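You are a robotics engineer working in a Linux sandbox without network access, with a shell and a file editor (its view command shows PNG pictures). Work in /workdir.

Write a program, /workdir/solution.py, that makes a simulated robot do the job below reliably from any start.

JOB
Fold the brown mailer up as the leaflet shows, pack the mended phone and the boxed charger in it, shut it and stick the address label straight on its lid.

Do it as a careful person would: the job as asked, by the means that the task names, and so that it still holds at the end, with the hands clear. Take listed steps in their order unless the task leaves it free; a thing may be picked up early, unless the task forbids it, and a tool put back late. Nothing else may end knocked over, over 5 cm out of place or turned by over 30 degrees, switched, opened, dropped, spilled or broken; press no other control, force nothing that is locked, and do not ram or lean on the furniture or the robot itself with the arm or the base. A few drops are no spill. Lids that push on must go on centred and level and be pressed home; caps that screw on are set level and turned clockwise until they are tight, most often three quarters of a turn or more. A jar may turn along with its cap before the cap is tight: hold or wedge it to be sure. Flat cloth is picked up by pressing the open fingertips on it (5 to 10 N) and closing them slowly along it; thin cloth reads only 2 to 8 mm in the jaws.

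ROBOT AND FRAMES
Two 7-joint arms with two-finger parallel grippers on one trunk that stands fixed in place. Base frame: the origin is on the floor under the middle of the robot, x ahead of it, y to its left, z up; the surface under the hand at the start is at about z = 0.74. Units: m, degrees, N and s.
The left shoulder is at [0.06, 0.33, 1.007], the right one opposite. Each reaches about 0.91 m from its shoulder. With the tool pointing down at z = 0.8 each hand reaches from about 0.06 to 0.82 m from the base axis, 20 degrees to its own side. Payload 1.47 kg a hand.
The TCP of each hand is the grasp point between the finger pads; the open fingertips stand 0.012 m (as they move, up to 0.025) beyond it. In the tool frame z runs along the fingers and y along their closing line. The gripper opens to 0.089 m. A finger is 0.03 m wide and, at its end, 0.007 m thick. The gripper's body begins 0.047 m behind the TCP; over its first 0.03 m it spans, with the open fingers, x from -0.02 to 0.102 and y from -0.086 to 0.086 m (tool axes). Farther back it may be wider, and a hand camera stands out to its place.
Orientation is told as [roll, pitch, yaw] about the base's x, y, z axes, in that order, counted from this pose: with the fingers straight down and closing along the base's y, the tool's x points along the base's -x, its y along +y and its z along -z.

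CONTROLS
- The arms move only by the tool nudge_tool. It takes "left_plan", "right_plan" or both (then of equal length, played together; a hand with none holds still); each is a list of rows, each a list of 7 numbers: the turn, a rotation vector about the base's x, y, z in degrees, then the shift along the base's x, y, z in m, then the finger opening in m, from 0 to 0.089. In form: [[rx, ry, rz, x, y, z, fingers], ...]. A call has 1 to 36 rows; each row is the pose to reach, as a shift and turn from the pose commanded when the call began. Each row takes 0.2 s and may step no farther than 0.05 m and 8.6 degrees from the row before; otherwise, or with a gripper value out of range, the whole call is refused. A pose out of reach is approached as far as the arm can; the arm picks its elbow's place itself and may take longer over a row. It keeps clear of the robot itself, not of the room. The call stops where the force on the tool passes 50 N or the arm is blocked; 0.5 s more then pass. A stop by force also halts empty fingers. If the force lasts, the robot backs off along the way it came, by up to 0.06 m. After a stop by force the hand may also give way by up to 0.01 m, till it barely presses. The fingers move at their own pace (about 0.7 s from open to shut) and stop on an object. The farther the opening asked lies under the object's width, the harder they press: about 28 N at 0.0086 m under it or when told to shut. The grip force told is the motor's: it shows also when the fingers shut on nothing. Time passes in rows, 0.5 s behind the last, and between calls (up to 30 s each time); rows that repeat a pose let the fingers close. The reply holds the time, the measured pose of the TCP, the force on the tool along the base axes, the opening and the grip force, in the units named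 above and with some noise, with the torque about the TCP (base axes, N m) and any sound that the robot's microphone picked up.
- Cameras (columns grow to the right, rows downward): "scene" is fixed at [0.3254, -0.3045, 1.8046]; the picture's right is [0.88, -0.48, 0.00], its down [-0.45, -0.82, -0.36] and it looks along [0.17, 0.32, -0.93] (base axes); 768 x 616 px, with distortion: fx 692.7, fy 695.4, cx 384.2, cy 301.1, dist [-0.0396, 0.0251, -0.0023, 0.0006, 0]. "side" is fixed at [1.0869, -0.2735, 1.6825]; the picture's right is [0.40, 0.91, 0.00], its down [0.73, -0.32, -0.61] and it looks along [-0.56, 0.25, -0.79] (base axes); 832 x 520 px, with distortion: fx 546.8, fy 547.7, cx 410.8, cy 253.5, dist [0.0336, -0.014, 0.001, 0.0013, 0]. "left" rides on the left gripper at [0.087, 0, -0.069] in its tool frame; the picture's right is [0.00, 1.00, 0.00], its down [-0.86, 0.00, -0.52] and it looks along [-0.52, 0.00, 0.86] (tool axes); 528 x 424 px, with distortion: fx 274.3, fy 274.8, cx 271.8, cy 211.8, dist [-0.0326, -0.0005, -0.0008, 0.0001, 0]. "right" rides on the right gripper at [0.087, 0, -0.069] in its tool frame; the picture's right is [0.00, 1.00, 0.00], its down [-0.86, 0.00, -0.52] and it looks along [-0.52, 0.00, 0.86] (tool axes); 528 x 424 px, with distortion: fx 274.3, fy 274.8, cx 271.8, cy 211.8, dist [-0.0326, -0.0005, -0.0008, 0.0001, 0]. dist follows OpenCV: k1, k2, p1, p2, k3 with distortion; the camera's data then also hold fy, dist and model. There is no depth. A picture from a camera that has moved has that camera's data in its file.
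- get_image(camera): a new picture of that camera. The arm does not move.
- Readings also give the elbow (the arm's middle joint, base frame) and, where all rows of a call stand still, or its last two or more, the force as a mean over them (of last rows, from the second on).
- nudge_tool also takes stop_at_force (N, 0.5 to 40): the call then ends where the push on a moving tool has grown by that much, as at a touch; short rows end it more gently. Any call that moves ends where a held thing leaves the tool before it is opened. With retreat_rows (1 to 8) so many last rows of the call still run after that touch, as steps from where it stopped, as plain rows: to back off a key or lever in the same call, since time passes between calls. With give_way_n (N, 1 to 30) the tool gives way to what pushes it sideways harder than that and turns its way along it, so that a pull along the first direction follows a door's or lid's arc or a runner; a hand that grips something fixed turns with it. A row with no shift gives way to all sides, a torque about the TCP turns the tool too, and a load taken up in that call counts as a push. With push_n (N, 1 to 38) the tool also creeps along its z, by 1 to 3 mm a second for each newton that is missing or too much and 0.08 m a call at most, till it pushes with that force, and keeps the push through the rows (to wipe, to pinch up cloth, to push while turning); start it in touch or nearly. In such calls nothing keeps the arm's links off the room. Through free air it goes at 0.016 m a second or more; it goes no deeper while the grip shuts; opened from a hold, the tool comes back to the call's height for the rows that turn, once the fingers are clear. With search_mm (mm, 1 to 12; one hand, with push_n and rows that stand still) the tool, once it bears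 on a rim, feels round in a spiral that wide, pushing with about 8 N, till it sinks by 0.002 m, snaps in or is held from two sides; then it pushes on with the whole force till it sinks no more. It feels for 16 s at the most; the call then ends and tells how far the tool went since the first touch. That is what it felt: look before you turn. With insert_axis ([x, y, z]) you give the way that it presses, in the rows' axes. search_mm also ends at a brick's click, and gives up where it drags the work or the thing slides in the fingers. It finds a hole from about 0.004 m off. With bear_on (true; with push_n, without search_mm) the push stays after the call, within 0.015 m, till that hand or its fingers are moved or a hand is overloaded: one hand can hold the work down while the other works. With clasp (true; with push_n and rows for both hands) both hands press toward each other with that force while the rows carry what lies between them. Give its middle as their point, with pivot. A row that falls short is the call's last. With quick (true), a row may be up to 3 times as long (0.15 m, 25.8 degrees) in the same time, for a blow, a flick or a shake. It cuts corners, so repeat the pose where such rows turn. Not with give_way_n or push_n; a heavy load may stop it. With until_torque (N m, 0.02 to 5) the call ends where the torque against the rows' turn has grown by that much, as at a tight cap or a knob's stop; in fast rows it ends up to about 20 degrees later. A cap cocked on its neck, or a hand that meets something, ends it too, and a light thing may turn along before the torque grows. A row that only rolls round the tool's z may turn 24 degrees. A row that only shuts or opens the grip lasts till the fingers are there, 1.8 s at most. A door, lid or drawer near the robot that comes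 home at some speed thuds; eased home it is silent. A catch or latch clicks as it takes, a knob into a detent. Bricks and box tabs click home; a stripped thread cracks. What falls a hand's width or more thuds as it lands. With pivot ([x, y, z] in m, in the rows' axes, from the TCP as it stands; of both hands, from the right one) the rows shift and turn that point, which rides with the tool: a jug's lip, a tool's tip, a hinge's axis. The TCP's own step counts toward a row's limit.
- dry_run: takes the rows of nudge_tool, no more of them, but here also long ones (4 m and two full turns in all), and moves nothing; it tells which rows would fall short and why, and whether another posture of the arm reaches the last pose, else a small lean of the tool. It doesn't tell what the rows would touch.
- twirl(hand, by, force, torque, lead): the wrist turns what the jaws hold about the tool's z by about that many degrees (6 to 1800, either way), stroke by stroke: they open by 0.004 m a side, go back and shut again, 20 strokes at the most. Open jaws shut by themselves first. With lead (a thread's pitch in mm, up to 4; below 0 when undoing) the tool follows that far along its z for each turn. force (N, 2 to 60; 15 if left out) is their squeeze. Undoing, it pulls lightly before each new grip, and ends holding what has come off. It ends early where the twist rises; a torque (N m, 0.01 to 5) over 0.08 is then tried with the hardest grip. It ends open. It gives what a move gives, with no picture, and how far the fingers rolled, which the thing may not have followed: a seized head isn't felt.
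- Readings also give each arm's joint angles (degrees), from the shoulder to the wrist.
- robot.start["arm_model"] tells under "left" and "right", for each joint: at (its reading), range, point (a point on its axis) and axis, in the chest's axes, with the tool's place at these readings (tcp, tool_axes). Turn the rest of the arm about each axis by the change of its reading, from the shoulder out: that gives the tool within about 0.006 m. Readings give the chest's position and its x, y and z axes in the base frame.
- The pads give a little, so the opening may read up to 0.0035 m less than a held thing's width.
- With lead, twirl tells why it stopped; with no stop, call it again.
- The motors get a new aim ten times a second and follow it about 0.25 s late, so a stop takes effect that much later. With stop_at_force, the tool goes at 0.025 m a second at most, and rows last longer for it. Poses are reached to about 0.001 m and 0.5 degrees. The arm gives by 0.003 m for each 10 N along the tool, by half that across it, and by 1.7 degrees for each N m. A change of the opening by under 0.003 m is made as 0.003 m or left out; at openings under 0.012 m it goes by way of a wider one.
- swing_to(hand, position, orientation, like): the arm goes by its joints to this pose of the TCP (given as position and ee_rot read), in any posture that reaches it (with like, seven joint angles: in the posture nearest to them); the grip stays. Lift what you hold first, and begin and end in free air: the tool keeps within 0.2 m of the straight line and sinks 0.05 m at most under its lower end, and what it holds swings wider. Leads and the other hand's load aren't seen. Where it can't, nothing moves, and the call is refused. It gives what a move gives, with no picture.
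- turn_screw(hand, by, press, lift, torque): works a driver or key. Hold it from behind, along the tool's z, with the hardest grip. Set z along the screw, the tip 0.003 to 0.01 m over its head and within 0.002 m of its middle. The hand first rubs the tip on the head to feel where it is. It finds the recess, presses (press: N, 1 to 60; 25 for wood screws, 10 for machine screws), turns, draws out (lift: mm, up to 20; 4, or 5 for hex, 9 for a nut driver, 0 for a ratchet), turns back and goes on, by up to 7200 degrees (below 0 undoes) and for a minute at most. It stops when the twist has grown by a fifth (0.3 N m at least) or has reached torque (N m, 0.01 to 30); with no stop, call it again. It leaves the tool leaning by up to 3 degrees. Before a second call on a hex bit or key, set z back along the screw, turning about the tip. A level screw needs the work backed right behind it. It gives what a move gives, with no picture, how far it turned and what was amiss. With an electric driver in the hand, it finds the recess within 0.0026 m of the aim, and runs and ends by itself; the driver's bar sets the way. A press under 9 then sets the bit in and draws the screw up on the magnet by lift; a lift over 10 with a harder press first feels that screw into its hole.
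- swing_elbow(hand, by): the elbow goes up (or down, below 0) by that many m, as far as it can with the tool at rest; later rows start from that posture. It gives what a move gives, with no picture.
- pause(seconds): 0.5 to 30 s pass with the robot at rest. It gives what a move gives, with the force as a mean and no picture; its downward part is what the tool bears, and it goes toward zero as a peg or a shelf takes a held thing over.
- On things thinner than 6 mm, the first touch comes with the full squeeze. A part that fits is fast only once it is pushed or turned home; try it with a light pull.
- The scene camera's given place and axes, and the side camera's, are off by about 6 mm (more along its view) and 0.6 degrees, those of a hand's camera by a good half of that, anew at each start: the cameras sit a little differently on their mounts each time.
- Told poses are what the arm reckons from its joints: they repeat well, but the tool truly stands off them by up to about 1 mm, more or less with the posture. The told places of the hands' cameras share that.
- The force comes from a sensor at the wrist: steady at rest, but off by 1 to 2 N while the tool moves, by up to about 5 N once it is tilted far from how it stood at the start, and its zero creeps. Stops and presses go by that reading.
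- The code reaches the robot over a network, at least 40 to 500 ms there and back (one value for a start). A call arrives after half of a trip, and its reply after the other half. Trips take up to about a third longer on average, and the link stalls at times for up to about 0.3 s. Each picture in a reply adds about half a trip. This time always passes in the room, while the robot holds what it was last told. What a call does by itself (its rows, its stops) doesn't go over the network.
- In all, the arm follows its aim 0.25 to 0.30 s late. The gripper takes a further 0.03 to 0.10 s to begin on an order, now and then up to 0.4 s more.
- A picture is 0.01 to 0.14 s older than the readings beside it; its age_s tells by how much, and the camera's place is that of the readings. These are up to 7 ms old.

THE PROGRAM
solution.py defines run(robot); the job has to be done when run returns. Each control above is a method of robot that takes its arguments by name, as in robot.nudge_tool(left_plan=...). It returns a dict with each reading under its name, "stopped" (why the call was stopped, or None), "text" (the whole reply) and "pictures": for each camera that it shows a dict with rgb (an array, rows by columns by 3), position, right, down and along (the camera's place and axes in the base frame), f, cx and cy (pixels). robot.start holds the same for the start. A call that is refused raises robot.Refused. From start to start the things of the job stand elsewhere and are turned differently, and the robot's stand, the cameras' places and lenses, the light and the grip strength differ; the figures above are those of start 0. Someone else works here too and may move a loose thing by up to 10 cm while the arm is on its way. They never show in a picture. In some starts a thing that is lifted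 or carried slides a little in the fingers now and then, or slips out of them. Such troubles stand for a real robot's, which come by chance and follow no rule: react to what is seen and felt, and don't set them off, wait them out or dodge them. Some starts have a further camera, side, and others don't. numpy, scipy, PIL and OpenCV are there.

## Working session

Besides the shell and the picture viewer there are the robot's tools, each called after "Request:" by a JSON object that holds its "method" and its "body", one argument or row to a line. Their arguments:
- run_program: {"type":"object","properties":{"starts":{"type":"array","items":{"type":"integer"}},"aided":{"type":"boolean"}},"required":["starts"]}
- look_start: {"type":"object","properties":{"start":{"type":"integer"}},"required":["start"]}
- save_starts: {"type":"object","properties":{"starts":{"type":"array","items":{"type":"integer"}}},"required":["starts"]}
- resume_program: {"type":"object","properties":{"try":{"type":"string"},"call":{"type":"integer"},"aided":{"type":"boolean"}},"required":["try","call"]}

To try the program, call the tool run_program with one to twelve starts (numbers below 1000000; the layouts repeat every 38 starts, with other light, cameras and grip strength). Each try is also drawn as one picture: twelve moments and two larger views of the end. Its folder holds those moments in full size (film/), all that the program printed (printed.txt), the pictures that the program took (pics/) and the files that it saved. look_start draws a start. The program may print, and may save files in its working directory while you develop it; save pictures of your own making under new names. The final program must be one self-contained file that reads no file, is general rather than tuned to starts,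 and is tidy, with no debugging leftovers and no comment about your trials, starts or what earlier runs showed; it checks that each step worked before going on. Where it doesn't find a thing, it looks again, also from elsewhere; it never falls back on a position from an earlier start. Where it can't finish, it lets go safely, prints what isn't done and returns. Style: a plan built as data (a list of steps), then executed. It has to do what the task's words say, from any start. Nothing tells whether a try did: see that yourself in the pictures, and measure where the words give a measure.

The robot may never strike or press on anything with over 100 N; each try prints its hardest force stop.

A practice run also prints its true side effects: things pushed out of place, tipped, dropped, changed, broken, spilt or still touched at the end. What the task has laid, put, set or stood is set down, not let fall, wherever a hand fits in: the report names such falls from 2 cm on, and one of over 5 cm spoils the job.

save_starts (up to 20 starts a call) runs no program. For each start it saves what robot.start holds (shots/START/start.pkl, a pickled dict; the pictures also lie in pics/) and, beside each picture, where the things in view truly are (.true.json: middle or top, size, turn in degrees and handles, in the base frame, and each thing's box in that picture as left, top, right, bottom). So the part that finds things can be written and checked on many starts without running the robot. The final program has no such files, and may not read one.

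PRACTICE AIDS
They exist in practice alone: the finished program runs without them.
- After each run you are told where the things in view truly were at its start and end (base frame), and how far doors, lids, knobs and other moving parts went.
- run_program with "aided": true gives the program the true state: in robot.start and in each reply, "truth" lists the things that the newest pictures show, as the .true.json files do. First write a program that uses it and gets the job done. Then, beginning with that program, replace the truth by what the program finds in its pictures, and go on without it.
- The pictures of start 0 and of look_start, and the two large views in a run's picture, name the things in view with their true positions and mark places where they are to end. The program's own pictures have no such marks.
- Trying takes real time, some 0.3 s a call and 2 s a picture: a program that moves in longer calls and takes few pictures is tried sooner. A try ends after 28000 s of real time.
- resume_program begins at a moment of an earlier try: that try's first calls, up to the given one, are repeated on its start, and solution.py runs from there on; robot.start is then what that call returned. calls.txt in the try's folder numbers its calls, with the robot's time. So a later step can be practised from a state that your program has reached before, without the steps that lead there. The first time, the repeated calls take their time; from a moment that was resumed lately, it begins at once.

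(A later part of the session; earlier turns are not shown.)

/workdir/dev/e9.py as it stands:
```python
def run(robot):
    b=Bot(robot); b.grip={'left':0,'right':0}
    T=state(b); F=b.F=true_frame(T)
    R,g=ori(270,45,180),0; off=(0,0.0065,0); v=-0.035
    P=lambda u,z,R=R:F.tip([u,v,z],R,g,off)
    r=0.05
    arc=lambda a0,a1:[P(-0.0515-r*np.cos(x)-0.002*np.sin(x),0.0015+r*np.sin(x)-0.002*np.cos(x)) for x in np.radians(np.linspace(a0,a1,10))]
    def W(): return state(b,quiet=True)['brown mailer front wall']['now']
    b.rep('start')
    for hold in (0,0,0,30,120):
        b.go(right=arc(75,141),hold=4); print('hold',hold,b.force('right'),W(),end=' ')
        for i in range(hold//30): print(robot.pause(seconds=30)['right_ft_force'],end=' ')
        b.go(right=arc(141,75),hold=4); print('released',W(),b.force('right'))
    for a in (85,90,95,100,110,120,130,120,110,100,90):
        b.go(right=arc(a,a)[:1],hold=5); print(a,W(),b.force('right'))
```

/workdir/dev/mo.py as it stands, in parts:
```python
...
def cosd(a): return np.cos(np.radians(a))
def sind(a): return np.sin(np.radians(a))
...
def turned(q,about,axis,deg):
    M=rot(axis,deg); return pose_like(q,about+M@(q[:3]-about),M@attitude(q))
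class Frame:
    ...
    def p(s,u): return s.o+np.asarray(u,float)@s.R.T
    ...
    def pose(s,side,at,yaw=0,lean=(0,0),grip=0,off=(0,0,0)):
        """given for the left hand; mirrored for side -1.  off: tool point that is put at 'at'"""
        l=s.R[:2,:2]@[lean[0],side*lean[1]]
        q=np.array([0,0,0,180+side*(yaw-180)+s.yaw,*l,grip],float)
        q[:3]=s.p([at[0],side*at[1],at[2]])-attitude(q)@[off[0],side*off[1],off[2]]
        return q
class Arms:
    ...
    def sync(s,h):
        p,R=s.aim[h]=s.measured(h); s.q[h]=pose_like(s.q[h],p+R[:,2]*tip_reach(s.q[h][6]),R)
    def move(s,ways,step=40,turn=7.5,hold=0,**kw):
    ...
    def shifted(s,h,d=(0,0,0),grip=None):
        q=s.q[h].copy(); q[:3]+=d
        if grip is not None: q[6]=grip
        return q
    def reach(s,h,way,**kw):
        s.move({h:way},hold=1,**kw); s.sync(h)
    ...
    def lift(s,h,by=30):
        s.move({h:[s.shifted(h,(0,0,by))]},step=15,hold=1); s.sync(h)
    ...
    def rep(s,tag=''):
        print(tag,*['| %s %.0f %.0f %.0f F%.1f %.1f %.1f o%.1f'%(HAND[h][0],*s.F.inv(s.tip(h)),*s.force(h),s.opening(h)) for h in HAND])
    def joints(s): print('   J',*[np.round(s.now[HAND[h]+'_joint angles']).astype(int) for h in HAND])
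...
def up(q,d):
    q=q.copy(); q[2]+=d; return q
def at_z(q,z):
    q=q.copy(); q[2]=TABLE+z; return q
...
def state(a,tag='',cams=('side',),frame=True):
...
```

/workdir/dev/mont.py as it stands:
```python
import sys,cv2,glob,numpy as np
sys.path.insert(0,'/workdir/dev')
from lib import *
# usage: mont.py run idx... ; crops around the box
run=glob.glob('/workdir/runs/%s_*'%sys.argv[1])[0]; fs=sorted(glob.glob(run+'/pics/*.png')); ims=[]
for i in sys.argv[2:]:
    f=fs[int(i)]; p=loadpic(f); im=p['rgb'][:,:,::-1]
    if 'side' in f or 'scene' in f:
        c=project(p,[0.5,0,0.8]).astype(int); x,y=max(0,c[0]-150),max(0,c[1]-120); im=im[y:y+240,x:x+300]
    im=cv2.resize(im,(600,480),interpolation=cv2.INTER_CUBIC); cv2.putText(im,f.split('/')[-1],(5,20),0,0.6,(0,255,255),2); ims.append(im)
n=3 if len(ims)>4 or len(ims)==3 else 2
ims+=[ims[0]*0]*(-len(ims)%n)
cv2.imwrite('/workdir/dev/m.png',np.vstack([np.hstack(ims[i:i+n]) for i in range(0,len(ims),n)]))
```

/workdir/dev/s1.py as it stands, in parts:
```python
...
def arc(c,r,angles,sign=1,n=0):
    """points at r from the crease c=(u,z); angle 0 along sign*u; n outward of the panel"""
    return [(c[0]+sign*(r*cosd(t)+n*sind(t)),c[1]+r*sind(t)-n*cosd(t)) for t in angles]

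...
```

View /workdir/dev/m.png

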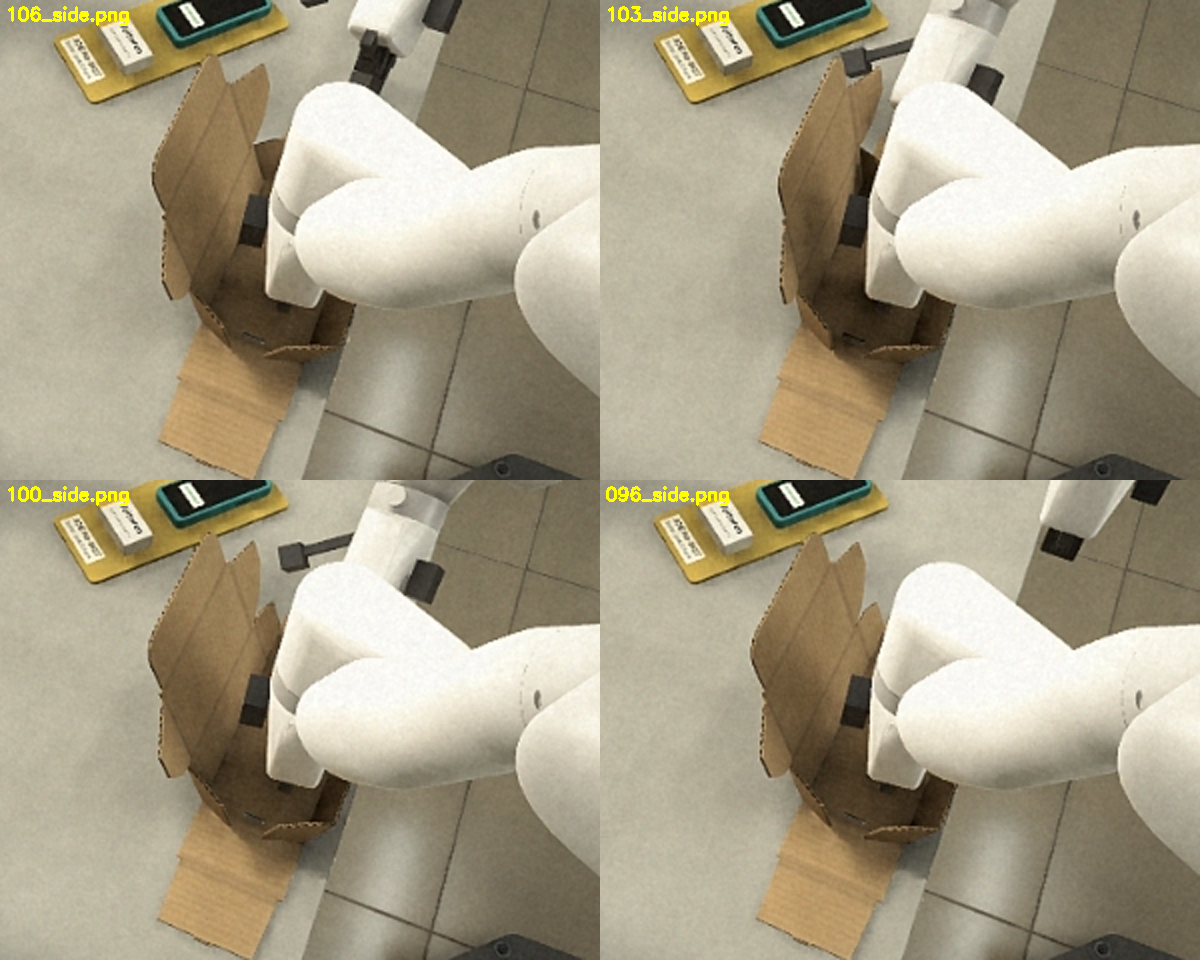

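```bash
cd /workdir; cat > dev/s2.py <<'EOF'
def pinch_front(a,h):
    F=a.F
    G=lambda z,g:F.pose(h,(-51.5,62,z),270,grip=g)
    a.reach(h,[G(110,72),G(24,72)])
    a.move({h:[G(24,g) for g in (60,48,36,24,12,0)]},hold=3); a.rep('pinched'); a.joints()
def side_wall(a,h):
    F=a.F; U=-10
    def C(v,z,lv=45,lu=0,g=0): return F.pose(h,(U,v,z),180,(lu,lv),g,off=(0,6.5+g/2,0))
    def P(v,z,lv,lu,g): return F.pose(h,(U,v,z),180,(lu,lv),g,off=(0,g/2,0))
    a.reach(h,[C(240,100),C(240,14)])
    q0=a.q[-h].copy(); about=F.p((0,-93.3*h,0))
    a.move({-h:[turned(q0,about,F.R[:,0],h*t) for t in (2,4,6)]},hold=1); state(a,'tilted',frame=False)
    a.move({h:[C(205,14),C(198,25)]},step=10,hold=1)
    a.move({-h:[turned(q0,about,F.R[:,0],h*t) for t in (4,2,0)]},hold=1)
    a.move({-h:[a.shifted(-h)]},hold=4,push_n=8,bear_on=True,insert_axis=[0,0,-1]); a.rep('held'); state(a,'scooped',frame=False)
    a.move({h:[C(*p) for p in arc((93.3,1.5),105,np.arange(20,93,6),1,2)]},step=12,hold=1); a.rep('up'); state(a,'up',frame=False); a.joints()
    way=[]
    for phi,lv,lu,g in ((15,40,0,10),(30,35,-2,35),(45,30,-4,58),(60,27,-6,58),(72,25,-8,56)):
        way.append(C(90-42*sind(phi)+2*cosd(phi),64+42*cosd(phi)+2*sind(phi),lv,lu,g))
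    a.move({h:way},step=7,hold=1); a.rep('72'); state(a,'72',frame=False); a.joints()
    def roll(phis):
        way=[]
        for phi in phis:
            v,z=86.4-40*sind(phi)+1.5*cosd(phi),62.5+40*cosd(phi)+1.5*sind(phi)
            lv=np.interp(phi,(90,135,170),(22,10,0)); lu=np.interp(phi,(90,135),(-10,-15))
            way.append(P(v,z,lv,lu,(96-v)/cosd(lv)))
        return way
    for phis in ((90,100,110),(120,130,140),(150,160,170)):
        a.move({h:roll(phis)},step=5,hold=1); a.rep('%d'%phis[-1]); state(a,'roll',frame=False)
    a.joints()
    a.move({h:[F.pose(h,(U,90,22),180,(-15,0),0)]},hold=4); a.rep('pinch'); state(a,'pinched',frame=False)
def run(robot):
    a=Arms(robot); print(a.q); F=state(a,'start')
    a.move({1:[at_z(a.q[1],170),F.pose(1,(-80,170,190),10),F.pose(1,(-80,220,190),180)],-1:[F.pose(-1,(-30,190,170),195,(0,30)),F.pose(-1,(-70,170,190),200),F.pose(-1,(-60,100,170),270)]})
    F=state(a,'clear')
    pinch_front(a,-1); state(a,'front pinched')
    side_wall(a,1)
    a.move({1:[a.shifted(1,grip=30)]},hold=2); a.lift(1,80); state(a,'released',frame=False)
EOF
cat dev/mo.py dev/s1.py dev/s2.py > solution.py
```

```text
(no output)
```

Request:
{"method": "resume_program", "body": {
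  "try": "022_start5",
  "call": 83,
  "aided": true
}}

```text
start 5: the program ran to its end; ended at 224 s after 29 calls; force stops 0; side effects: post box front is still touched; picture: runs/023_start5/film.png
truly, at the start (base frame, m): brown mailer middle [0.543, 0.072, 0.741], turned -89.0 degrees; mended phone middle [0.687, -0.282, 0.754], turned 139.0 degrees; brown mailer inside top [0.547, 0.072, 0.743], turned -89.0 degrees; boxed charger middle [0.764, -0.194, 0.756], turned 139.0 degrees; address label middle [0.672, 0.381, 0.815], turned -55.0 degrees; brown mailer left front ear middle [0.461, 0.183, 0.741], turned to -0.0 degrees (shut 90.0, open 0.0); brown mailer front wall middle [0.461, 0.071, 0.741], turned to 0.0 degrees (shut 90.0, open 0.0); brown mailer left outer wall middle [0.541, 0.196, 0.741], turned to -0.0 degrees (shut 90.0, open 0.0); brown mailer left wall top middle [0.541, 0.229, 0.741], turned to -0.0 degrees (shut 90.0, open 0.0); brown mailer left inner wall middle [0.54, 0.262, 0.741], turned to -0.0 degrees (shut 90.0, open 0.0); brown mailer left back ear middle [0.622, 0.185, 0.741], turned to 0.0 degrees (shut 90.0, open 0.0); brown mailer right front ear middle [0.463, -0.042, 0.741], turned to -0.0 degrees (shut 90.0, open 0.0); brown mailer back wall middle [0.625, 0.073, 0.741], turned to -0.0 degrees (shut 90.0, open 0.0); brown mailer right outer wall middle [0.544, -0.052, 0.741], turned to -0.0 degrees (shut 90.0, open 0.0); brown mailer right wall top middle [0.544, -0.086, 0.741], turned to -0.0 degrees (shut 90.0, open 0.0); brown mailer left lid wing middle [0.704, 0.178, 0.741], turned to 0.0 degrees (shut 90.0, open 0.0)
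truly, at the end (base frame, m): brown mailer middle [0.513, 0.004, 0.741], turned -91.0 degrees; mended phone middle [0.687, -0.282, 0.754], turned 139.0 degrees; brown mailer inside top [0.517, 0.004, 0.743], turned -91.0 degrees; boxed charger middle [0.764, -0.194, 0.756], turned 139.0 degrees; address label middle [0.672, 0.381, 0.815], turned -55.0 degrees; brown mailer right front ear middle [0.481, -0.095, 0.771], turned to 65.2 degrees (shut 90.0, open 0.0); brown mailer front wall middle [0.462, 0.004, 0.772], turned to 89.4 degrees (shut 90.0, open 0.0); brown mailer right outer wall middle [0.511, -0.12, 0.742], turned to 0.8 degrees (shut 90.0, open 0.0); brown mailer left front ear middle [0.483, 0.104, 0.771], turned to 62.9 degrees (shut 90.0, open 0.0); brown mailer right back ear middle [0.558, -0.099, 0.776], turned to 57.2 degrees (shut 90.0, open 0.0); brown mailer left back ear middle [0.56, 0.104, 0.776], turned to 59.3 degrees (shut 90.0, open 0.0); brown mailer left lid wing middle [0.606, 0.106, 0.845], turned to 15.3 degrees (shut 90.0, open 0.0); brown mailer right wall top middle [0.511, -0.154, 0.742], turned to 0.3 degrees (shut 90.0, open 0.0); brown mailer left outer wall middle [0.515, 0.128, 0.742], turned to 0.0 degrees (shut 90.0, open 0.0); brown mailer back wall middle [0.577, 0.003, 0.77], turned to 66.3 degrees (shut 90.0, open 0.0); brown mailer left wall top middle [0.516, 0.161, 0.743], turned to 32.2 degrees (shut 90.0, open 0.0)
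truly, parts that move: brown mailer left front ear turns from 90 (shut) to 0 (open) degrees: -0 at the start, -0 to 123.3 on the way, 62.9 at the end; brown mailer front wall turns from 90 (shut) to 0 (open) degrees: 0 at the start, 0 to 130.7 on the way, 89.4 at the end; brown mailer left outer wall turns from 90 (shut) to 0 (open) degrees: -0 at the start, -0 to 9 on the way, 0 at the end; brown mailer left wall top turns from 90 (shut) to 0 (open) degrees: -0 at the start, -0 to 32.3 on the way, 32.2 at the end; brown mailer left inner wall turns from 90 (shut) to 0 (open) degrees: -0 at the start, -0.5 to 12 on the way, -0.5 at the end; brown mailer left back ear turns from 90 (shut) to 0 (open) degrees: 0 at the start, 0 to 117 on the way, 59.3 at the end; brown mailer right front ear turns from 90 (shut) to 0 (open) degrees: -0 at the start, -0 to 128 on the way, 65.2 at the end; brown mailer back wall turns from 90 (shut) to 0 (open) degrees: -0 at the start, -0 to 133.9 on the way, 66.3 at the end
{1: array([ 4.98894258e+02,  3.60274108e+01,  7.60400294e+02,  7.39965093e+00,
       -2.24092599e-01,  1.72575621e-01,  0.00000000e+00]), -1: array([ 497.51174941, -165.60384179,  799.94908975,  162.21773083,
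         -2.81738307,  -54.84720048,    0.        ])}
## start [0.511, 0.005, 0.741] -91.0 0 F=66 B=70 lfe=63 rfe=65 lbe=59 rbe=57
## clear [0.511, 0.005, 0.741] -91.0 0 F=66 B=70 lfe=63 rfe=65 rbe=57 rw=14
pinched | l -79 220 191 F0.0 0.1 0.2 o0.0 | r -50 -62 27 F-0.4 -1.8 6.1 o2.8
   J [  2 -15  12 134   4  60  11] [ 27  19   8 126  -5  36 129]
## front pinched [0.513, 0.003, 0.741] -91.0 0 F=90 B=67 lfe=63 rfe=65 lbe=59 rbe=57 rw=14
## tilted [0.512, 0.002, 0.749] -91.0 5 F=90 B=66 rfe=65 rbe=57 ro=5 rw=14
held | l -10 203 21 F0.4 1.4 -0.4 o0.0 | r -53 -60 26 F-1.0 -2.6 6.7 o2.8
## scooped [0.512, 0.002, 0.741] -91.0 0 F=89 B=66 lfe=63 rfe=65 lbe=59 rbe=57 lo=9 lt=13 li=12
up | l -10 96 102 F-0.2 0.1 -0.2 o0.0 | r -51 -59 25 F-0.2 -0.8 7.5 o2.8
## up [0.514, 0.003, 0.741] -91.0 0 F=89 lfe=63 rfe=65 lbe=59 rbe=57 lt=32 lw=15
   J [  7  13   3 128  62  51 -37] [ 27  19   8 125  -5  36 129]
72 | l -9 82 65 F-0.6 0.2 1.1 o55.3 | r -51 -59 25 F0.2 -0.7 7.0 o2.8
## 72 [0.514, 0.003, 0.741] -91.0 0 F=89 lfe=64 rfe=65 lbe=59 rbe=57 lt=32 lw=15
   J [ 19  12   6 133  48  25 -19] [ 27  19   8 125  -5  36 129]
110 | l -9 72 43 F-0.3 0.5 0.2 o49.7 | r -51 -59 25 F-0.2 -0.8 7.4 o2.8
## roll [0.513, 0.003, 0.741] -91.0 0 F=89 B=66 lfe=84 rfe=65 lbe=59 rbe=57 lt=32 lw=15
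140 | l -10 78 30 F-0.2 0.5 0.2 o36.7 | r -51 -59 25 F-0.1 -0.8 7.4 o2.8
## roll [0.513, 0.003, 0.741] -91.0 0 F=89 B=66 lfe=84 rfe=65 lbe=59 rbe=57 lt=32
170 | l -10 87 24 F-0.2 0.7 0.5 o17.5 | r -51 -59 25 F-0.1 -0.9 7.3 o2.8
## roll [0.514, 0.003, 0.741] -91.0 0 F=89 B=66 lfe=85 rfe=65 lbe=59 rbe=57 lt=32
   J [ 56  19 -26 134   0  16  31] [ 27  19   8 125  -5  36 129]
pinch | l -10 90 23 F-0.1 0.6 2.7 o2.8 | r -51 -59 25 F0.1 -0.5 7.3 o2.8
## pinched [0.513, 0.004, 0.741] -91.0 0 F=90 B=66 lfe=90 rfe=65 lbe=59 rbe=57 lt=32
## released [0.513, 0.004, 0.741] -91.0 0 F=89 B=66 lfe=63 rfe=65 lbe=59 rbe=57 lt=32 lw=15
```

```bash
cd /workdir; python3 - <<'EOF'
s=open('dev/s2.py').read()
s=s.replace("a.move({h:[C(205,14),C(198,25)]},step=10,hold=1)","a.move({h:[C(160,14),C(148,20),C(144,26)]},step=10,hold=1); state(a,'under',frame=False)")
s=s.replace("arc((93.3,1.5),105,np.arange(20,93,6),1,2)]},step=12","arc((93.3,1.5),55,np.arange(30,93,6),1,2)]},step=8")
s=s.replace("    way=[]\n    for phi,lv","    way=[C(94,104)]\n    for phi,lv")
open('dev/s2.py','w').write(s)
EOF
cat dev/mo.py dev/s1.py dev/s2.py > solution.py
```

```text
(no output)
```

Request:
{"method": "resume_program", "body": {
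  "try": "022_start5",
  "call": 83,
  "aided": true
}}

```text
start 5: the program ran to its end; ended at 227 s after 30 calls; force stops 0; side effects: post box front is still touched; picture: runs/024_start5/film.png
truly, at the start (base frame, m): brown mailer middle [0.543, 0.072, 0.741], turned -89.0 degrees; mended phone middle [0.687, -0.282, 0.754], turned 139.0 degrees; brown mailer inside top [0.547, 0.072, 0.743], turned -89.0 degrees; boxed charger middle [0.764, -0.194, 0.756], turned 139.0 degrees; address label middle [0.672, 0.381, 0.815], turned -55.0 degrees; brown mailer left front ear middle [0.461, 0.183, 0.741], turned to -0.0 degrees (shut 90.0, open 0.0); brown mailer front wall middle [0.461, 0.071, 0.741], turned to 0.0 degrees (shut 90.0, open 0.0); brown mailer left outer wall middle [0.541, 0.196, 0.741], turned to -0.0 degrees (shut 90.0, open 0.0); brown mailer left wall top middle [0.541, 0.229, 0.741], turned to -0.0 degrees (shut 90.0, open 0.0); brown mailer left inner wall middle [0.54, 0.262, 0.741], turned to -0.0 degrees (shut 90.0, open 0.0); brown mailer left back ear middle [0.622, 0.185, 0.741], turned to 0.0 degrees (shut 90.0, open 0.0); brown mailer right front ear middle [0.463, -0.042, 0.741], turned to -0.0 degrees (shut 90.0, open 0.0); brown mailer back wall middle [0.625, 0.073, 0.741], turned to -0.0 degrees (shut 90.0, open 0.0); brown mailer right outer wall middle [0.544, -0.052, 0.741], turned to -0.0 degrees (shut 90.0, open 0.0); brown mailer right wall top middle [0.544, -0.086, 0.741], turned to -0.0 degrees (shut 90.0, open 0.0); brown mailer left lid wing middle [0.704, 0.178, 0.741], turned to 0.0 degrees (shut 90.0, open 0.0)
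truly, at the end (base frame, m): brown mailer middle [0.514, -0.015, 0.742], turned -91.0 degrees; mended phone middle [0.687, -0.282, 0.754], turned 139.0 degrees; brown mailer inside top [0.518, -0.015, 0.743], turned -91.0 degrees; boxed charger middle [0.764, -0.194, 0.756], turned 139.0 degrees; address label middle [0.672, 0.381, 0.815], turned -55.0 degrees; brown mailer front wall middle [0.462, -0.014, 0.772], turned to 89.2 degrees (shut 90.0, open 0.0); brown mailer right front ear middle [0.48, -0.114, 0.771], turned to 65.0 degrees (shut 90.0, open 0.0); brown mailer left front ear middle [0.485, 0.086, 0.771], turned to 62.9 degrees (shut 90.0, open 0.0); brown mailer right outer wall middle [0.511, -0.139, 0.742], turned to 0.5 degrees (shut 90.0, open 0.0); brown mailer left back ear middle [0.563, 0.085, 0.776], turned to 59.2 degrees (shut 90.0, open 0.0); brown mailer right back ear middle [0.558, -0.118, 0.776], turned to 57.1 degrees (shut 90.0, open 0.0); brown mailer left lid wing middle [0.612, 0.086, 0.844], turned to 15.3 degrees (shut 90.0, open 0.0); brown mailer left inner wall middle [0.518, 0.16, 0.769], turned to 60.6 degrees (shut 90.0, open 0.0); brown mailer back wall middle [0.579, -0.017, 0.769], turned to 64.1 degrees (shut 90.0, open 0.0); brown mailer left outer wall middle [0.517, 0.109, 0.742], turned to 0.7 degrees (shut 90.0, open 0.0); brown mailer right wall top middle [0.51, -0.173, 0.742], turned to 0.3 degrees (shut 90.0, open 0.0)
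truly, parts that move: brown mailer left front ear turns from 90 (shut) to 0 (open) degrees: -0 at the start, -0 to 88.6 on the way, 62.9 at the end; brown mailer front wall turns from 90 (shut) to 0 (open) degrees: 0 at the start, 0 to 89.7 on the way, 89.2 at the end; brown mailer left outer wall turns from 90 (shut) to 0 (open) degrees: -0 at the start, -0 to 7.2 on the way, 0.7 at the end; brown mailer left wall top turns from 90 (shut) to 0 (open) degrees: -0 at the start, -0 to 9.4 on the way, 0.7 at the end; brown mailer left inner wall turns from 90 (shut) to 0 (open) degrees: -0 at the start, -0 to 119.9 on the way, 60.6 at the end; brown mailer left back ear turns from 90 (shut) to 0 (open) degrees: 0 at the start, 0 to 59.4 on the way, 59.2 at the end; brown mailer right front ear turns from 90 (shut) to 0 (open) degrees: -0 at the start, -0 to 65.3 on the way, 65 at the end; brown mailer back wall turns from 90 (shut) to 0 (open) degrees: -0 at the start, -0 to 69.9 on the way, 64.1 at the end
{1: array([ 4.98894258e+02,  3.60274108e+01,  7.60400294e+02,  7.39965093e+00,
       -2.24092599e-01,  1.72575621e-01,  0.00000000e+00]), -1: array([ 497.51174941, -165.60384179,  799.94908975,  162.21773083,
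         -2.81738307,  -54.84720048,    0.        ])}
## start [0.511, 0.005, 0.741] -91.0 0 F=66 B=70 lfe=63 rfe=65 lbe=59 rbe=57
## clear [0.511, 0.005, 0.741] -91.0 0 F=66 B=70 lfe=63 rfe=65 rbe=57 rw=14
pinched | l -79 220 191 F0.0 0.0 0.1 o0.0 | r -50 -62 27 F0.7 -0.6 4.2 o2.8
   J [  2 -15  12 134   4  60  11] [ 26  19   8 125  -4  36 129]
## front pinched [0.513, 0.002, 0.741] -91.0 0 F=89 B=67 lfe=63 rfe=65 lbe=59 rbe=57 rw=14
## tilted [0.511, 0.001, 0.746] -91.0 3 F=89 B=67 rfe=65 rbe=57 ro=2 rw=14
  stopped: stopped in row 6 (right hand): the held thing left the tool; the commanded pose is now the measured one
## under [0.511, -0.021, 0.743] -92.0 1 F=89 B=65 lfe=63 rfe=65 lbe=59 rbe=57 lt=5 li=4
held | l -7 205 11 F0.7 3.9 0.3 o0.0 | r -52 -64 24 F-2.3 -6.5 7.5 o3.2
## scooped [0.513, -0.018, 0.741] -91.0 0 F=90 B=65 lfe=63 rfe=65 lbe=59 rbe=57 lo=2 lt=4 li=4
up | l -10 100 52 F-0.2 1.0 0.5 o0.0 | r -52 -64 24 F-1.5 -2.3 7.1 o3.2
## up [0.513, -0.018, 0.742] -92.0 0 F=90 B=64 lfe=63 rfe=65 lbe=59 rbe=57 lo=7 lt=9 li=120 lw=15
   J [  6  20   4 127  66  48 -44] [ 28  19   7 125  -6  36 131]
72 | l -9 82 64 F-0.3 0.2 0.3 o55.3 | r -52 -63 24 F-1.6 -1.6 8.7 o2.8
## 72 [0.513, -0.018, 0.742] -92.0 0 F=90 B=64 lfe=63 rfe=65 lbe=59 rbe=57 li=61 lw=15
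   J [ 19  12   6 133  49  24 -20] [ 28  19   7 125  -6  36 130]
110 | l -9 72 43 F-0.6 0.3 0.2 o49.3 | r -52 -63 24 F-1.4 -1.5 8.3 o2.8
## roll [0.513, -0.018, 0.742] -92.0 0 F=90 B=64 lfe=63 rfe=65 lbe=59 rbe=57 li=61 lw=15
140 | l -10 77 30 F-0.3 -0.1 0.2 o37.1 | r -52 -63 24 F-1.8 -1.5 8.8 o2.8
## roll [0.513, -0.018, 0.742] -92.0 0 F=90 B=64 lfe=63 rfe=65 lbe=59 rbe=57 li=61 lw=15
170 | l -10 87 24 F-0.5 0.1 0.1 o18.5 | r -52 -63 24 F-1.3 -1.6 7.6 o2.8
## roll [0.513, -0.018, 0.742] -92.0 0 F=90 B=64 lfe=60 rfe=65 lbe=59 rbe=57 li=61 lw=15
   J [ 57  19 -26 134   1  16  31] [ 28  19   7 125  -6  36 130]
pinch | l -9 81 24 F0.5 -12.2 0.6 o3.5 | r -53 -54 24 F-2.1 12.0 5.8 o3.2
## pinched [0.511, -0.008, 0.741] -91.0 0 F=90 B=64 lfe=89 rfe=65 lbe=59 rbe=57 li=61 lw=15
## released [0.514, -0.015, 0.742] -91.0 0 F=89 B=64 lfe=63 rfe=65 lbe=59 rbe=57 li=61 lw=15
```

```bash
cd /workdir; python3 - <<'EOF'
s=open('dev/s2.py').read()
s=s.replace("(-51.5,62,z)","(-51.5,45,z)")
s=s.replace("a.move({-h:[turned(q0,about,F.R[:,0],h*t) for t in (2,4,6)]},hold=1)","a.move({-h:[up(q0,35)]},step=12,hold=1)")
s=s.replace("a.move({-h:[turned(q0,about,F.R[:,0],h*t) for t in (4,2,0)]},hold=1)","a.move({-h:[q0]},step=8,hold=1)")
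open('dev/s2.py','w').write(s)
EOF
cat dev/mo.py dev/s1.py dev/s2.py > solution.py
```

```text
(no output)
```

Request:
{"method": "resume_program", "body": {
  "try": "022_start5",
  "call": 83,
  "aided": true
}}

```text
start 5: the program ran to its end; ended at 226 s after 30 calls; force stops 0; side effects: post box front is still touched; picture: runs/025_start5/film.png
truly, at the start (base frame, m): brown mailer middle [0.543, 0.072, 0.741], turned -89.0 degrees; mended phone middle [0.687, -0.282, 0.754], turned 139.0 degrees; brown mailer inside top [0.547, 0.072, 0.743], turned -89.0 degrees; boxed charger middle [0.764, -0.194, 0.756], turned 139.0 degrees; address label middle [0.672, 0.381, 0.815], turned -55.0 degrees; brown mailer left front ear middle [0.461, 0.183, 0.741], turned to -0.0 degrees (shut 90.0, open 0.0); brown mailer front wall middle [0.461, 0.071, 0.741], turned to 0.0 degrees (shut 90.0, open 0.0); brown mailer left outer wall middle [0.541, 0.196, 0.741], turned to -0.0 degrees (shut 90.0, open 0.0); brown mailer left wall top middle [0.541, 0.229, 0.741], turned to -0.0 degrees (shut 90.0, open 0.0); brown mailer left inner wall middle [0.54, 0.262, 0.741], turned to -0.0 degrees (shut 90.0, open 0.0); brown mailer left back ear middle [0.622, 0.185, 0.741], turned to 0.0 degrees (shut 90.0, open 0.0); brown mailer right front ear middle [0.463, -0.042, 0.741], turned to -0.0 degrees (shut 90.0, open 0.0); brown mailer back wall middle [0.625, 0.073, 0.741], turned to -0.0 degrees (shut 90.0, open 0.0); brown mailer right outer wall middle [0.544, -0.052, 0.741], turned to -0.0 degrees (shut 90.0, open 0.0); brown mailer right wall top middle [0.544, -0.086, 0.741], turned to -0.0 degrees (shut 90.0, open 0.0); brown mailer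 left lid wing middle [0.704, 0.178, 0.741], turned to 0.0 degrees (shut 90.0, open 0.0)
truly, at the end (base frame, m): brown mailer middle [0.513, -0.041, 0.741], turned -91.0 degrees; mended phone middle [0.687, -0.282, 0.754], turned 139.0 degrees; brown mailer inside top [0.517, -0.041, 0.743], turned -91.0 degrees; boxed charger middle [0.764, -0.194, 0.756], turned 139.0 degrees; address label middle [0.672, 0.381, 0.815], turned -55.0 degrees; brown mailer front wall middle [0.461, -0.04, 0.772], turned to 89.2 degrees (shut 90.0, open 0.0); brown mailer left front ear middle [0.479, 0.066, 0.771], turned to 42.2 degrees (shut 90.0, open 0.0); brown mailer right front ear middle [0.479, -0.14, 0.771], turned to 64.8 degrees (shut 90.0, open 0.0); brown mailer left inner wall middle [0.517, 0.139, 0.767], turned to 46.0 degrees (shut 90.0, open 0.0); brown mailer left back ear middle [0.562, 0.059, 0.776], turned to 59.0 degrees (shut 90.0, open 0.0); brown mailer back wall middle [0.578, -0.043, 0.769], turned to 63.8 degrees (shut 90.0, open 0.0); brown mailer left lid wing middle [0.611, 0.06, 0.844], turned to 15.3 degrees (shut 90.0, open 0.0); brown mailer left wall top middle [0.517, 0.117, 0.745], turned to -0.0 degrees (shut 90.0, open 0.0); brown mailer left outer wall middle [0.516, 0.083, 0.743], turned to 3.0 degrees (shut 90.0, open 0.0); brown mailer right outer wall middle [0.51, -0.165, 0.742], turned to 0.0 degrees (shut 90.0, open 0.0); brown mailer right back ear middle [0.558, -0.144, 0.776], turned to 56.8 degrees (shut 90.0, open 0.0)
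truly, parts that move: brown mailer left front ear turns from 90 (shut) to 0 (open) degrees: -0 at the start, -0 to 64.3 on the way, 42.2 at the end; brown mailer front wall turns from 90 (shut) to 0 (open) degrees: 0 at the start, 0 to 89.7 on the way, 89.2 at the end; brown mailer left outer wall turns from 90 (shut) to 0 (open) degrees: -0 at the start, -0.1 to 17.6 on the way, 3 at the end; brown mailer left wall top turns from 90 (shut) to 0 (open) degrees: -0 at the start, -0 to 10.8 on the way, -0 at the end; brown mailer left inner wall turns from 90 (shut) to 0 (open) degrees: -0 at the start, -0 to 93.2 on the way, 46 at the end; brown mailer left back ear turns from 90 (shut) to 0 (open) degrees: 0 at the start, 0 to 59.4 on the way, 59 at the end; brown mailer right front ear turns from 90 (shut) to 0 (open) degrees: -0 at the start, -0 to 65.3 on the way, 64.8 at the end; brown mailer back wall turns from 90 (shut) to 0 (open) degrees: -0 at the start, -0 to 69.9 on the way, 63.8 at the end
{1: array([ 4.98894258e+02,  3.60274108e+01,  7.60400294e+02,  7.39965093e+00,
       -2.24092599e-01,  1.72575621e-01,  0.00000000e+00]), -1: array([ 497.51174941, -165.60384179,  799.94908975,  162.21773083,
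         -2.81738307,  -54.84720048,    0.        ])}
## start [0.511, 0.005, 0.741] -91.0 0 F=66 B=70 lfe=63 rfe=65 lbe=59 rbe=57
## clear [0.511, 0.005, 0.741] -91.0 0 F=66 B=70 lfe=63 rfe=65 rbe=57 rw=14
pinched | l -79 220 191 F-0.1 0.2 0.4 o0.0 | r -51 -45 26 F0.5 0.2 3.6 o2.8
   J [  2 -15  12 134   4  60  11] [ 28  20   8 124  -5  36 131]
## front pinched [0.512, 0.004, 0.741] -91.0 0 F=89 B=67 lfe=63 rfe=65 lbe=59 rbe=57 rw=14
## tilted [0.508, 0.004, 0.758] -91.0 19 F=71 B=65 lfe=63 rfe=65 rbe=57
## under [0.514, -0.035, 0.77] -92.0 18 F=85 B=64 lfe=64 rfe=65 lbe=59 rbe=57 lo=18 lt=3 li=37
held | l -5 158 26 F2.7 11.1 7.1 o0.0 | r -51 -53 21 F-1.9 -14.3 7.6 o3.2
## scooped [0.512, -0.05, 0.742] -92.0 0 F=90 B=64 lfe=63 rfe=65 lbe=59 rbe=57 lt=2 li=33
up | l -11 100 52 F-0.4 1.8 0.0 o0.0 | r -50 -47 21 F-1.5 -4.2 8.2 o3.2
## up [0.512, -0.043, 0.741] -91.0 0 F=89 B=64 lfe=63 rfe=65 lbe=59 rbe=57 lo=8 lt=11 li=93 lw=15
   J [  6  19   4 128  66  48 -44] [ 28  21   8 123  -6  36 131]
72 | l -9 82 65 F-0.3 0.3 0.5 o55.3 | r -50 -46 21 F-1.1 -3.2 8.8 o3.2
## 72 [0.513, -0.042, 0.741] -91.0 0 F=89 B=64 lfe=63 rfe=65 lbe=59 rbe=57 lo=3 li=46 lw=15
   J [ 18  12   6 133  48  25 -20] [ 28  21   8 123  -6  36 131]
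110 | l -10 73 43 F-0.3 0.0 0.1 o49.3 | r -50 -45 21 F-0.3 -2.7 6.7 o3.2
## roll [0.513, -0.042, 0.741] -91.0 0 F=89 B=64 lfe=63 rfe=65 lbe=59 rbe=57 lo=3 li=46 lw=15
140 | l -10 79 30 F0.1 0.3 0.4 o36.4 | r -50 -45 21 F-0.8 -3.0 7.9 o3.2
## roll [0.513, -0.041, 0.741] -91.0 0 F=89 B=64 lfe=37 rfe=65 lbe=59 rbe=57 lo=3 li=46 lw=15
170 | l -11 88 23 F0.0 0.3 0.2 o18.5 | r -50 -45 21 F-0.5 -1.8 8.3 o3.2
## roll [0.513, -0.041, 0.741] -91.0 0 F=89 B=64 lfe=23 rfe=65 lbe=59 rbe=57 lo=3 li=46 lw=15
   J [ 56  18 -25 135   0  16  32] [ 28  21   8 123  -5  36 131]
pinch | l -11 91 22 F0.0 0.5 0.4 o0.0 | r -50 -45 21 F-0.5 -1.8 8.3 o3.2
## pinched [0.513, -0.041, 0.741] -91.0 0 F=89 B=64 lfe=20 rfe=65 lbe=59 rbe=57 lo=3 li=46 lw=15
## released [0.513, -0.041, 0.741] -91.0 0 F=89 B=64 lfe=42 rfe=65 lbe=59 rbe=57 lo=3 li=46 lw=15
```

```bash
cd /workdir; ls runs/025_start5/pics/*.png | tail -15; python3 dev/mont.py 025 -10 -9 -8 -7
```

```text
runs/025_start5/pics/110_side.png
runs/025_start5/pics/113_side.png
runs/025_start5/pics/117_side.png
runs/025_start5/pics/121_side.png
runs/025_start5/pics/123_side.png
runs/025_start5/pics/126_side.png
runs/025_start5/pics/129_side.png
runs/025_start5/pics/131_side.png
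runs/025_start5/pics/133_side.png
runs/025_start5/pics/135_side.png
runs/025_start5/pics/137_side.png
runs/025_start5/pics/139_side.png
runs/025_start5/pics/143_side.png
```

View /workdir/dev/m.png

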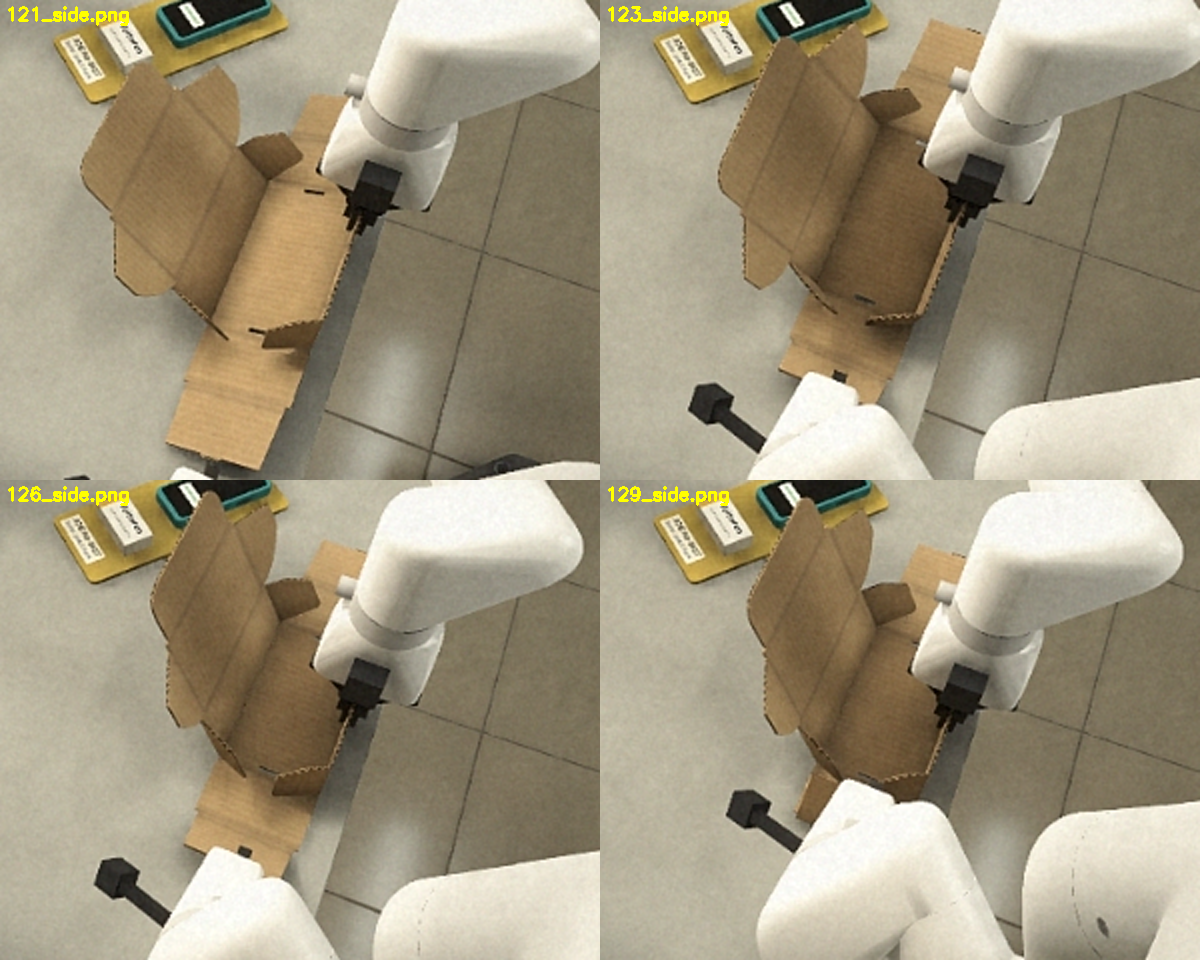

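```bash
cd /workdir; cat > dev/s2.py <<'EOF'
def pinch_front(a,h):
    F=a.F
    G=lambda b,g:F.pose(h,(-51.5-b*cosd(68),35,1.5+b*sind(68)),90,(-22,0),grip=g)
    a.reach(h,[G(110,36),G(22,36)])
    a.move({h:[G(22,g) for g in (24,12,0)]},hold=3); a.rep('pinched'); a.joints()
def side_wall(a,h):
    F=a.F; U=0
    def C(v,z,lv=50,lu=0,g=0): return F.pose(h,(U,v,z),180,(lu,lv),g,off=(0,6.5+g/2,0))
    def L(v,z,lv,lu,g): return F.pose(h,(U,v,z),180,(lu,lv),g,off=(0,-g/2,0))
    q0=a.q[-h].copy(); high=up(turned(q0,F.p((-51.5,0,0)),F.R[:,1],-8),30)
    def down():
        a.move({-h:[q0]},step=10,hold=1); a.move({-h:[a.shifted(-h)]},hold=4,push_n=14,bear_on=True,insert_axis=[0,0,-1]); a.rep('held')
    a.reach(h,[C(245,100),C(245,17)])
    a.move({-h:[high]},step=12,hold=1); state(a,'lifted',frame=False)
    a.move({h:[C(203,17)]},step=10,hold=1); down(); state(a,'under',frame=False)
    a.move({h:[C(*p) for p in arc((157,7),42,np.arange(20,136,8),1,2)]},step=8,hold=1); a.rep('inner'); state(a,'inner',frame=False)
    a.move({h:[C(*p) for p in arc((157,7),42,(120,100,80),1,2)]+[C(200,50),C(200,17)]},step=15,hold=1); state(a,'inner free',frame=False)
    a.move({-h:[high]},step=12,hold=1); a.sync(-h)
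    a.move({h:[C(143,17)]},step=10,hold=1); state(a,'lifted',frame=False); down(); state(a,'under',frame=False)
    a.move({h:[C(*p) for p in arc((93.3,1.5),52,np.arange(20,86,6),1,2)]},step=8,hold=1); a.rep('up'); state(a,'up',frame=False); a.joints()
    a.move({h:[L(110,46,50,0,15),L(110,46,48,0,30),L(104,50,40,0,45),L(97,50,30,-4,52)]},step=4,hold=1); a.rep('open'); state(a,'open',frame=False); a.joints()
    for way in ([L(96,44,22,-8,52),L(96,36,15,-10,48)],[L(96,28,10,-12,40),L(96,24,5,-14,30)],[L(96,22,0,-14,18)]):
        a.move({h:way},step=4,hold=1); a.rep('roll'); state(a,'roll',frame=False)
    a.joints()
    a.move({h:[F.pose(h,(U,90,22),180,(-14,0),0)]},hold=4); a.rep('pinch'); state(a,'pinched',frame=False)
def run(robot):
    a=Arms(robot); F=state(a,'start')
    a.move({1:[at_z(a.q[1],170),F.pose(1,(-80,170,190),10),F.pose(1,(-80,220,190),180)],-1:[F.pose(-1,(-30,190,170),195,(0,30)),F.pose(-1,(-90,170,190),150),F.pose(-1,(-90,60,170),90)]})
    F=state(a,'clear')
    pinch_front(a,-1); state(a,'front pinched')
    side_wall(a,1)
    a.move({1:[a.shifted(1,grip=30)]},hold=2); a.lift(1,80); state(a,'released',frame=False)
EOF
cat dev/mo.py dev/s1.py dev/s2.py > solution.py
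```

```text
(no output)
```

Request:
{"method": "resume_program", "body": {
  "try": "022_start5",
  "call": 83,
  "aided": true
}}

```text
start 5: the program ran to its end; ended at 232 s after 39 calls; force stops 0; side effects: post box front is still touched; picture: runs/026_start5/film.png
truly, at the start (base frame, m): brown mailer middle [0.543, 0.072, 0.741], turned -89.0 degrees; mended phone middle [0.687, -0.282, 0.754], turned 139.0 degrees; brown mailer inside top [0.547, 0.072, 0.743], turned -89.0 degrees; boxed charger middle [0.764, -0.194, 0.756], turned 139.0 degrees; address label middle [0.672, 0.381, 0.815], turned -55.0 degrees; brown mailer left front ear middle [0.461, 0.183, 0.741], turned to -0.0 degrees (shut 90.0, open 0.0); brown mailer front wall middle [0.461, 0.071, 0.741], turned to 0.0 degrees (shut 90.0, open 0.0); brown mailer left outer wall middle [0.541, 0.196, 0.741], turned to -0.0 degrees (shut 90.0, open 0.0); brown mailer left wall top middle [0.541, 0.229, 0.741], turned to -0.0 degrees (shut 90.0, open 0.0); brown mailer left inner wall middle [0.54, 0.262, 0.741], turned to -0.0 degrees (shut 90.0, open 0.0); brown mailer left back ear middle [0.622, 0.185, 0.741], turned to 0.0 degrees (shut 90.0, open 0.0); brown mailer right front ear middle [0.463, -0.042, 0.741], turned to -0.0 degrees (shut 90.0, open 0.0); brown mailer back wall middle [0.625, 0.073, 0.741], turned to -0.0 degrees (shut 90.0, open 0.0); brown mailer right outer wall middle [0.544, -0.052, 0.741], turned to -0.0 degrees (shut 90.0, open 0.0); brown mailer right wall top middle [0.544, -0.086, 0.741], turned to -0.0 degrees (shut 90.0, open 0.0); brown mailer left lid wing middle [0.704, 0.178, 0.741], turned to 0.0 degrees (shut 90.0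, open 0.0)
truly, at the end (base frame, m): brown mailer middle [0.514, 0.008, 0.741], turned -91.0 degrees; mended phone middle [0.687, -0.282, 0.754], turned 139.0 degrees; brown mailer inside top [0.518, 0.008, 0.743], turned -91.0 degrees; boxed charger middle [0.764, -0.194, 0.756], turned 139.0 degrees; address label middle [0.672, 0.381, 0.815], turned -55.0 degrees; brown mailer front wall middle [0.451, 0.009, 0.769], turned to 67.1 degrees (shut 90.0, open 0.0); brown mailer left inner wall middle [0.515, 0.121, 0.812], turned to 70.8 degrees (shut 90.0, open 0.0); brown mailer right front ear middle [0.469, -0.091, 0.776], turned to 65.2 degrees (shut 90.0, open 0.0); brown mailer left wall top middle [0.515, 0.143, 0.79], turned to 22.9 degrees (shut 90.0, open 0.0); brown mailer left front ear middle [0.472, 0.107, 0.776], turned to 67.5 degrees (shut 90.0, open 0.0); brown mailer left outer wall middle [0.515, 0.122, 0.764], turned to 48.3 degrees (shut 90.0, open 0.0); brown mailer left back ear middle [0.564, 0.108, 0.777], turned to 63.1 degrees (shut 90.0, open 0.0); brown mailer left lid wing middle [0.617, 0.11, 0.841], turned to 15.3 degrees (shut 90.0, open 0.0); brown mailer right outer wall middle [0.512, -0.116, 0.742], turned to 0.2 degrees (shut 90.0, open 0.0); brown mailer right back ear middle [0.562, -0.095, 0.776], turned to 57.2 degrees (shut 90.0, open 0.0); brown mailer back wall middle [0.581, 0.007, 0.768], turned to 60.2 degrees (shut 90.0, open 0.0)
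truly, parts that move: brown mailer left front ear turns from 90 (shut) to 0 (open) degrees: -0 at the start, -0 to 90 on the way, 67.5 at the end; brown mailer front wall turns from 90 (shut) to 0 (open) degrees: 0 at the start, 0 to 68.3 on the way, 67.1 at the end; brown mailer left outer wall turns from 90 (shut) to 0 (open) degrees: -0 at the start, -0 to 90.4 on the way, 48.3 at the end; brown mailer left wall top turns from 90 (shut) to 0 (open) degrees: -0 at the start, -0 to 50 on the way, 22.9 at the end; brown mailer left inner wall turns from 90 (shut) to 0 (open) degrees: -0 at the start, -0 to 129.4 on the way, 70.8 at the end; brown mailer left back ear turns from 90 (shut) to 0 (open) degrees: 0 at the start, 0 to 90 on the way, 63.1 at the end; brown mailer right front ear turns from 90 (shut) to 0 (open) degrees: -0 at the start, -0 to 65.3 on the way, 65.2 at the end; brown mailer back wall turns from 90 (shut) to 0 (open) degrees: -0 at the start, -0 to 69.9 on the way, 60.2 at the end
0.511, 0.005, 0.741] -91.0 0 F=66 B=70 lfe=63 rfe=65 lbe=59 rbe=57
## clear [0.511, 0.005, 0.741] -91.0 0 F=66 B=70 lfe=63 rfe=65 rbe=57 lw=15 rw=14
pinched | l -78 220 191 F0.1 0.2 0.3 o0.0 | r -60 -35 23 F-0.1 -0.4 2.5 o2.8
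   J [  2 -15  12 134   4  60  11] [ 40  16  -1 136 -50  18  -4]
## front pinched [0.511, 0.005, 0.741] -91.0 0 F=68 B=69 lfe=63 rfe=65 lbe=59 rbe=57
## lifted [0.51, 0.005, 0.76] -91.0 12 F=48 B=67 lfe=63 rfe=65 lbe=59 rbe=57
held | l 2 214 14 F2.0 8.0 1.7 o0.0 | r -60 -39 23 F-5.8 -11.1 12.9 o2.8
## under [0.512, 0.0, 0.741] -91.0 0 F=68 B=66 lfe=63 rfe=65 lbe=59 rbe=57 lt=10 li=10
inner | l -0 135 35 F-0.1 1.6 0.8 o0.0 | r -58 -35 22 F-3.1 -5.0 14.5 o2.8
## inner [0.514, 0.004, 0.741] -91.0 0 F=67 B=66 lfe=63 rfe=65 lbe=59 rbe=57 lo=4 lt=11 li=120 lw=15
## inner free [0.514, 0.005, 0.742] -91.0 0 F=67 B=66 lfe=63 rfe=65 lbe=59 rbe=57 li=60
## lifted [0.511, -0.002, 0.751] -92.0 8 F=52 B=66 lfe=63 rfe=65 lbe=59 rbe=57 lo=4 lt=6 li=89 lw=15
held | l 3 155 14 F1.9 10.2 1.4 o0.0 | r -60 -41 23 F-6.2 -12.9 12.9 o3.2
## under [0.512, -0.002, 0.741] -92.0 0 F=68 B=66 lfe=63 rfe=65 lbe=59 rbe=57 lo=10 lt=6 li=90 lw=15
up | l 4 118 61 F-4.9 14.7 25.0 o0.0 | r -59 -41 22 F-4.9 -12.8 13.9 o3.2
## up [0.513, -0.002, 0.741] -92.0 0 F=68 B=60 lfe=76 rfe=65 lbe=73 rbe=57 lo=63 lt=4 li=85 lw=15
   J [  2  22   3 125  68  55 -49] [ 41  16  -3 136 -50  18  -3]
open | l -0 74 64 F0.3 1.1 1.2 o51.1 | r -58 -34 22 F-3.6 -5.0 14.5 o3.2
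## open [0.513, 0.005, 0.741] -91.0 0 F=67 B=60 lfe=88 rfe=65 lbe=88 rbe=57 lo=87 lt=4 li=81 lw=15
   J [ 17  15   5 129  53  32 -25] [ 41  16  -3 135 -51  17  -3]
roll | l -1 73 43 F-0.4 1.3 1.8 o47.3 | r -58 -34 22 F-3.3 -4.3 14.4 o3.2
## roll [0.513, 0.005, 0.741] -91.0 0 F=67 B=60 lfe=89 rfe=65 lbe=88 rbe=57 lo=88 lt=8 li=112 lw=15
roll | l -0 80 30 F-1.3 0.1 5.7 o30.8 | r -58 -34 22 F-2.4 -3.7 13.4 o2.8
## roll [0.514, 0.005, 0.741] -91.0 0 F=67 B=60 lfe=90 rfe=65 lbe=90 rbe=57 lo=90 lt=18 li=129 lw=15
roll | l -0 84 26 F-1.8 -1.4 6.0 o22.0 | r -58 -34 22 F-2.3 -3.4 13.5 o3.2
## roll [0.514, 0.006, 0.741] -91.0 0 F=67 B=60 lfe=90 rfe=65 lbe=90 rbe=57 lo=90 lt=36 li=125 lw=15
   J [ 53  19 -23 132   2  17  30] [ 41  16  -3 135 -51  17  -3]
pinch | l 0 89 23 F-0.7 -1.0 3.4 o13.6 | r -58 -33 22 F-2.4 -2.7 13.9 o3.2
## pinched [0.514, 0.006, 0.741] -91.0 0 F=67 B=60 lfe=90 rfe=65 lbe=90 rbe=57 lo=90 lt=50 li=124 lw=15
## released [0.514, 0.008, 0.742] -91.0 0 F=67 B=60 lfe=68 rfe=65 lbe=63 rbe=57 lo=48 lt=23 li=71 lw=15
```

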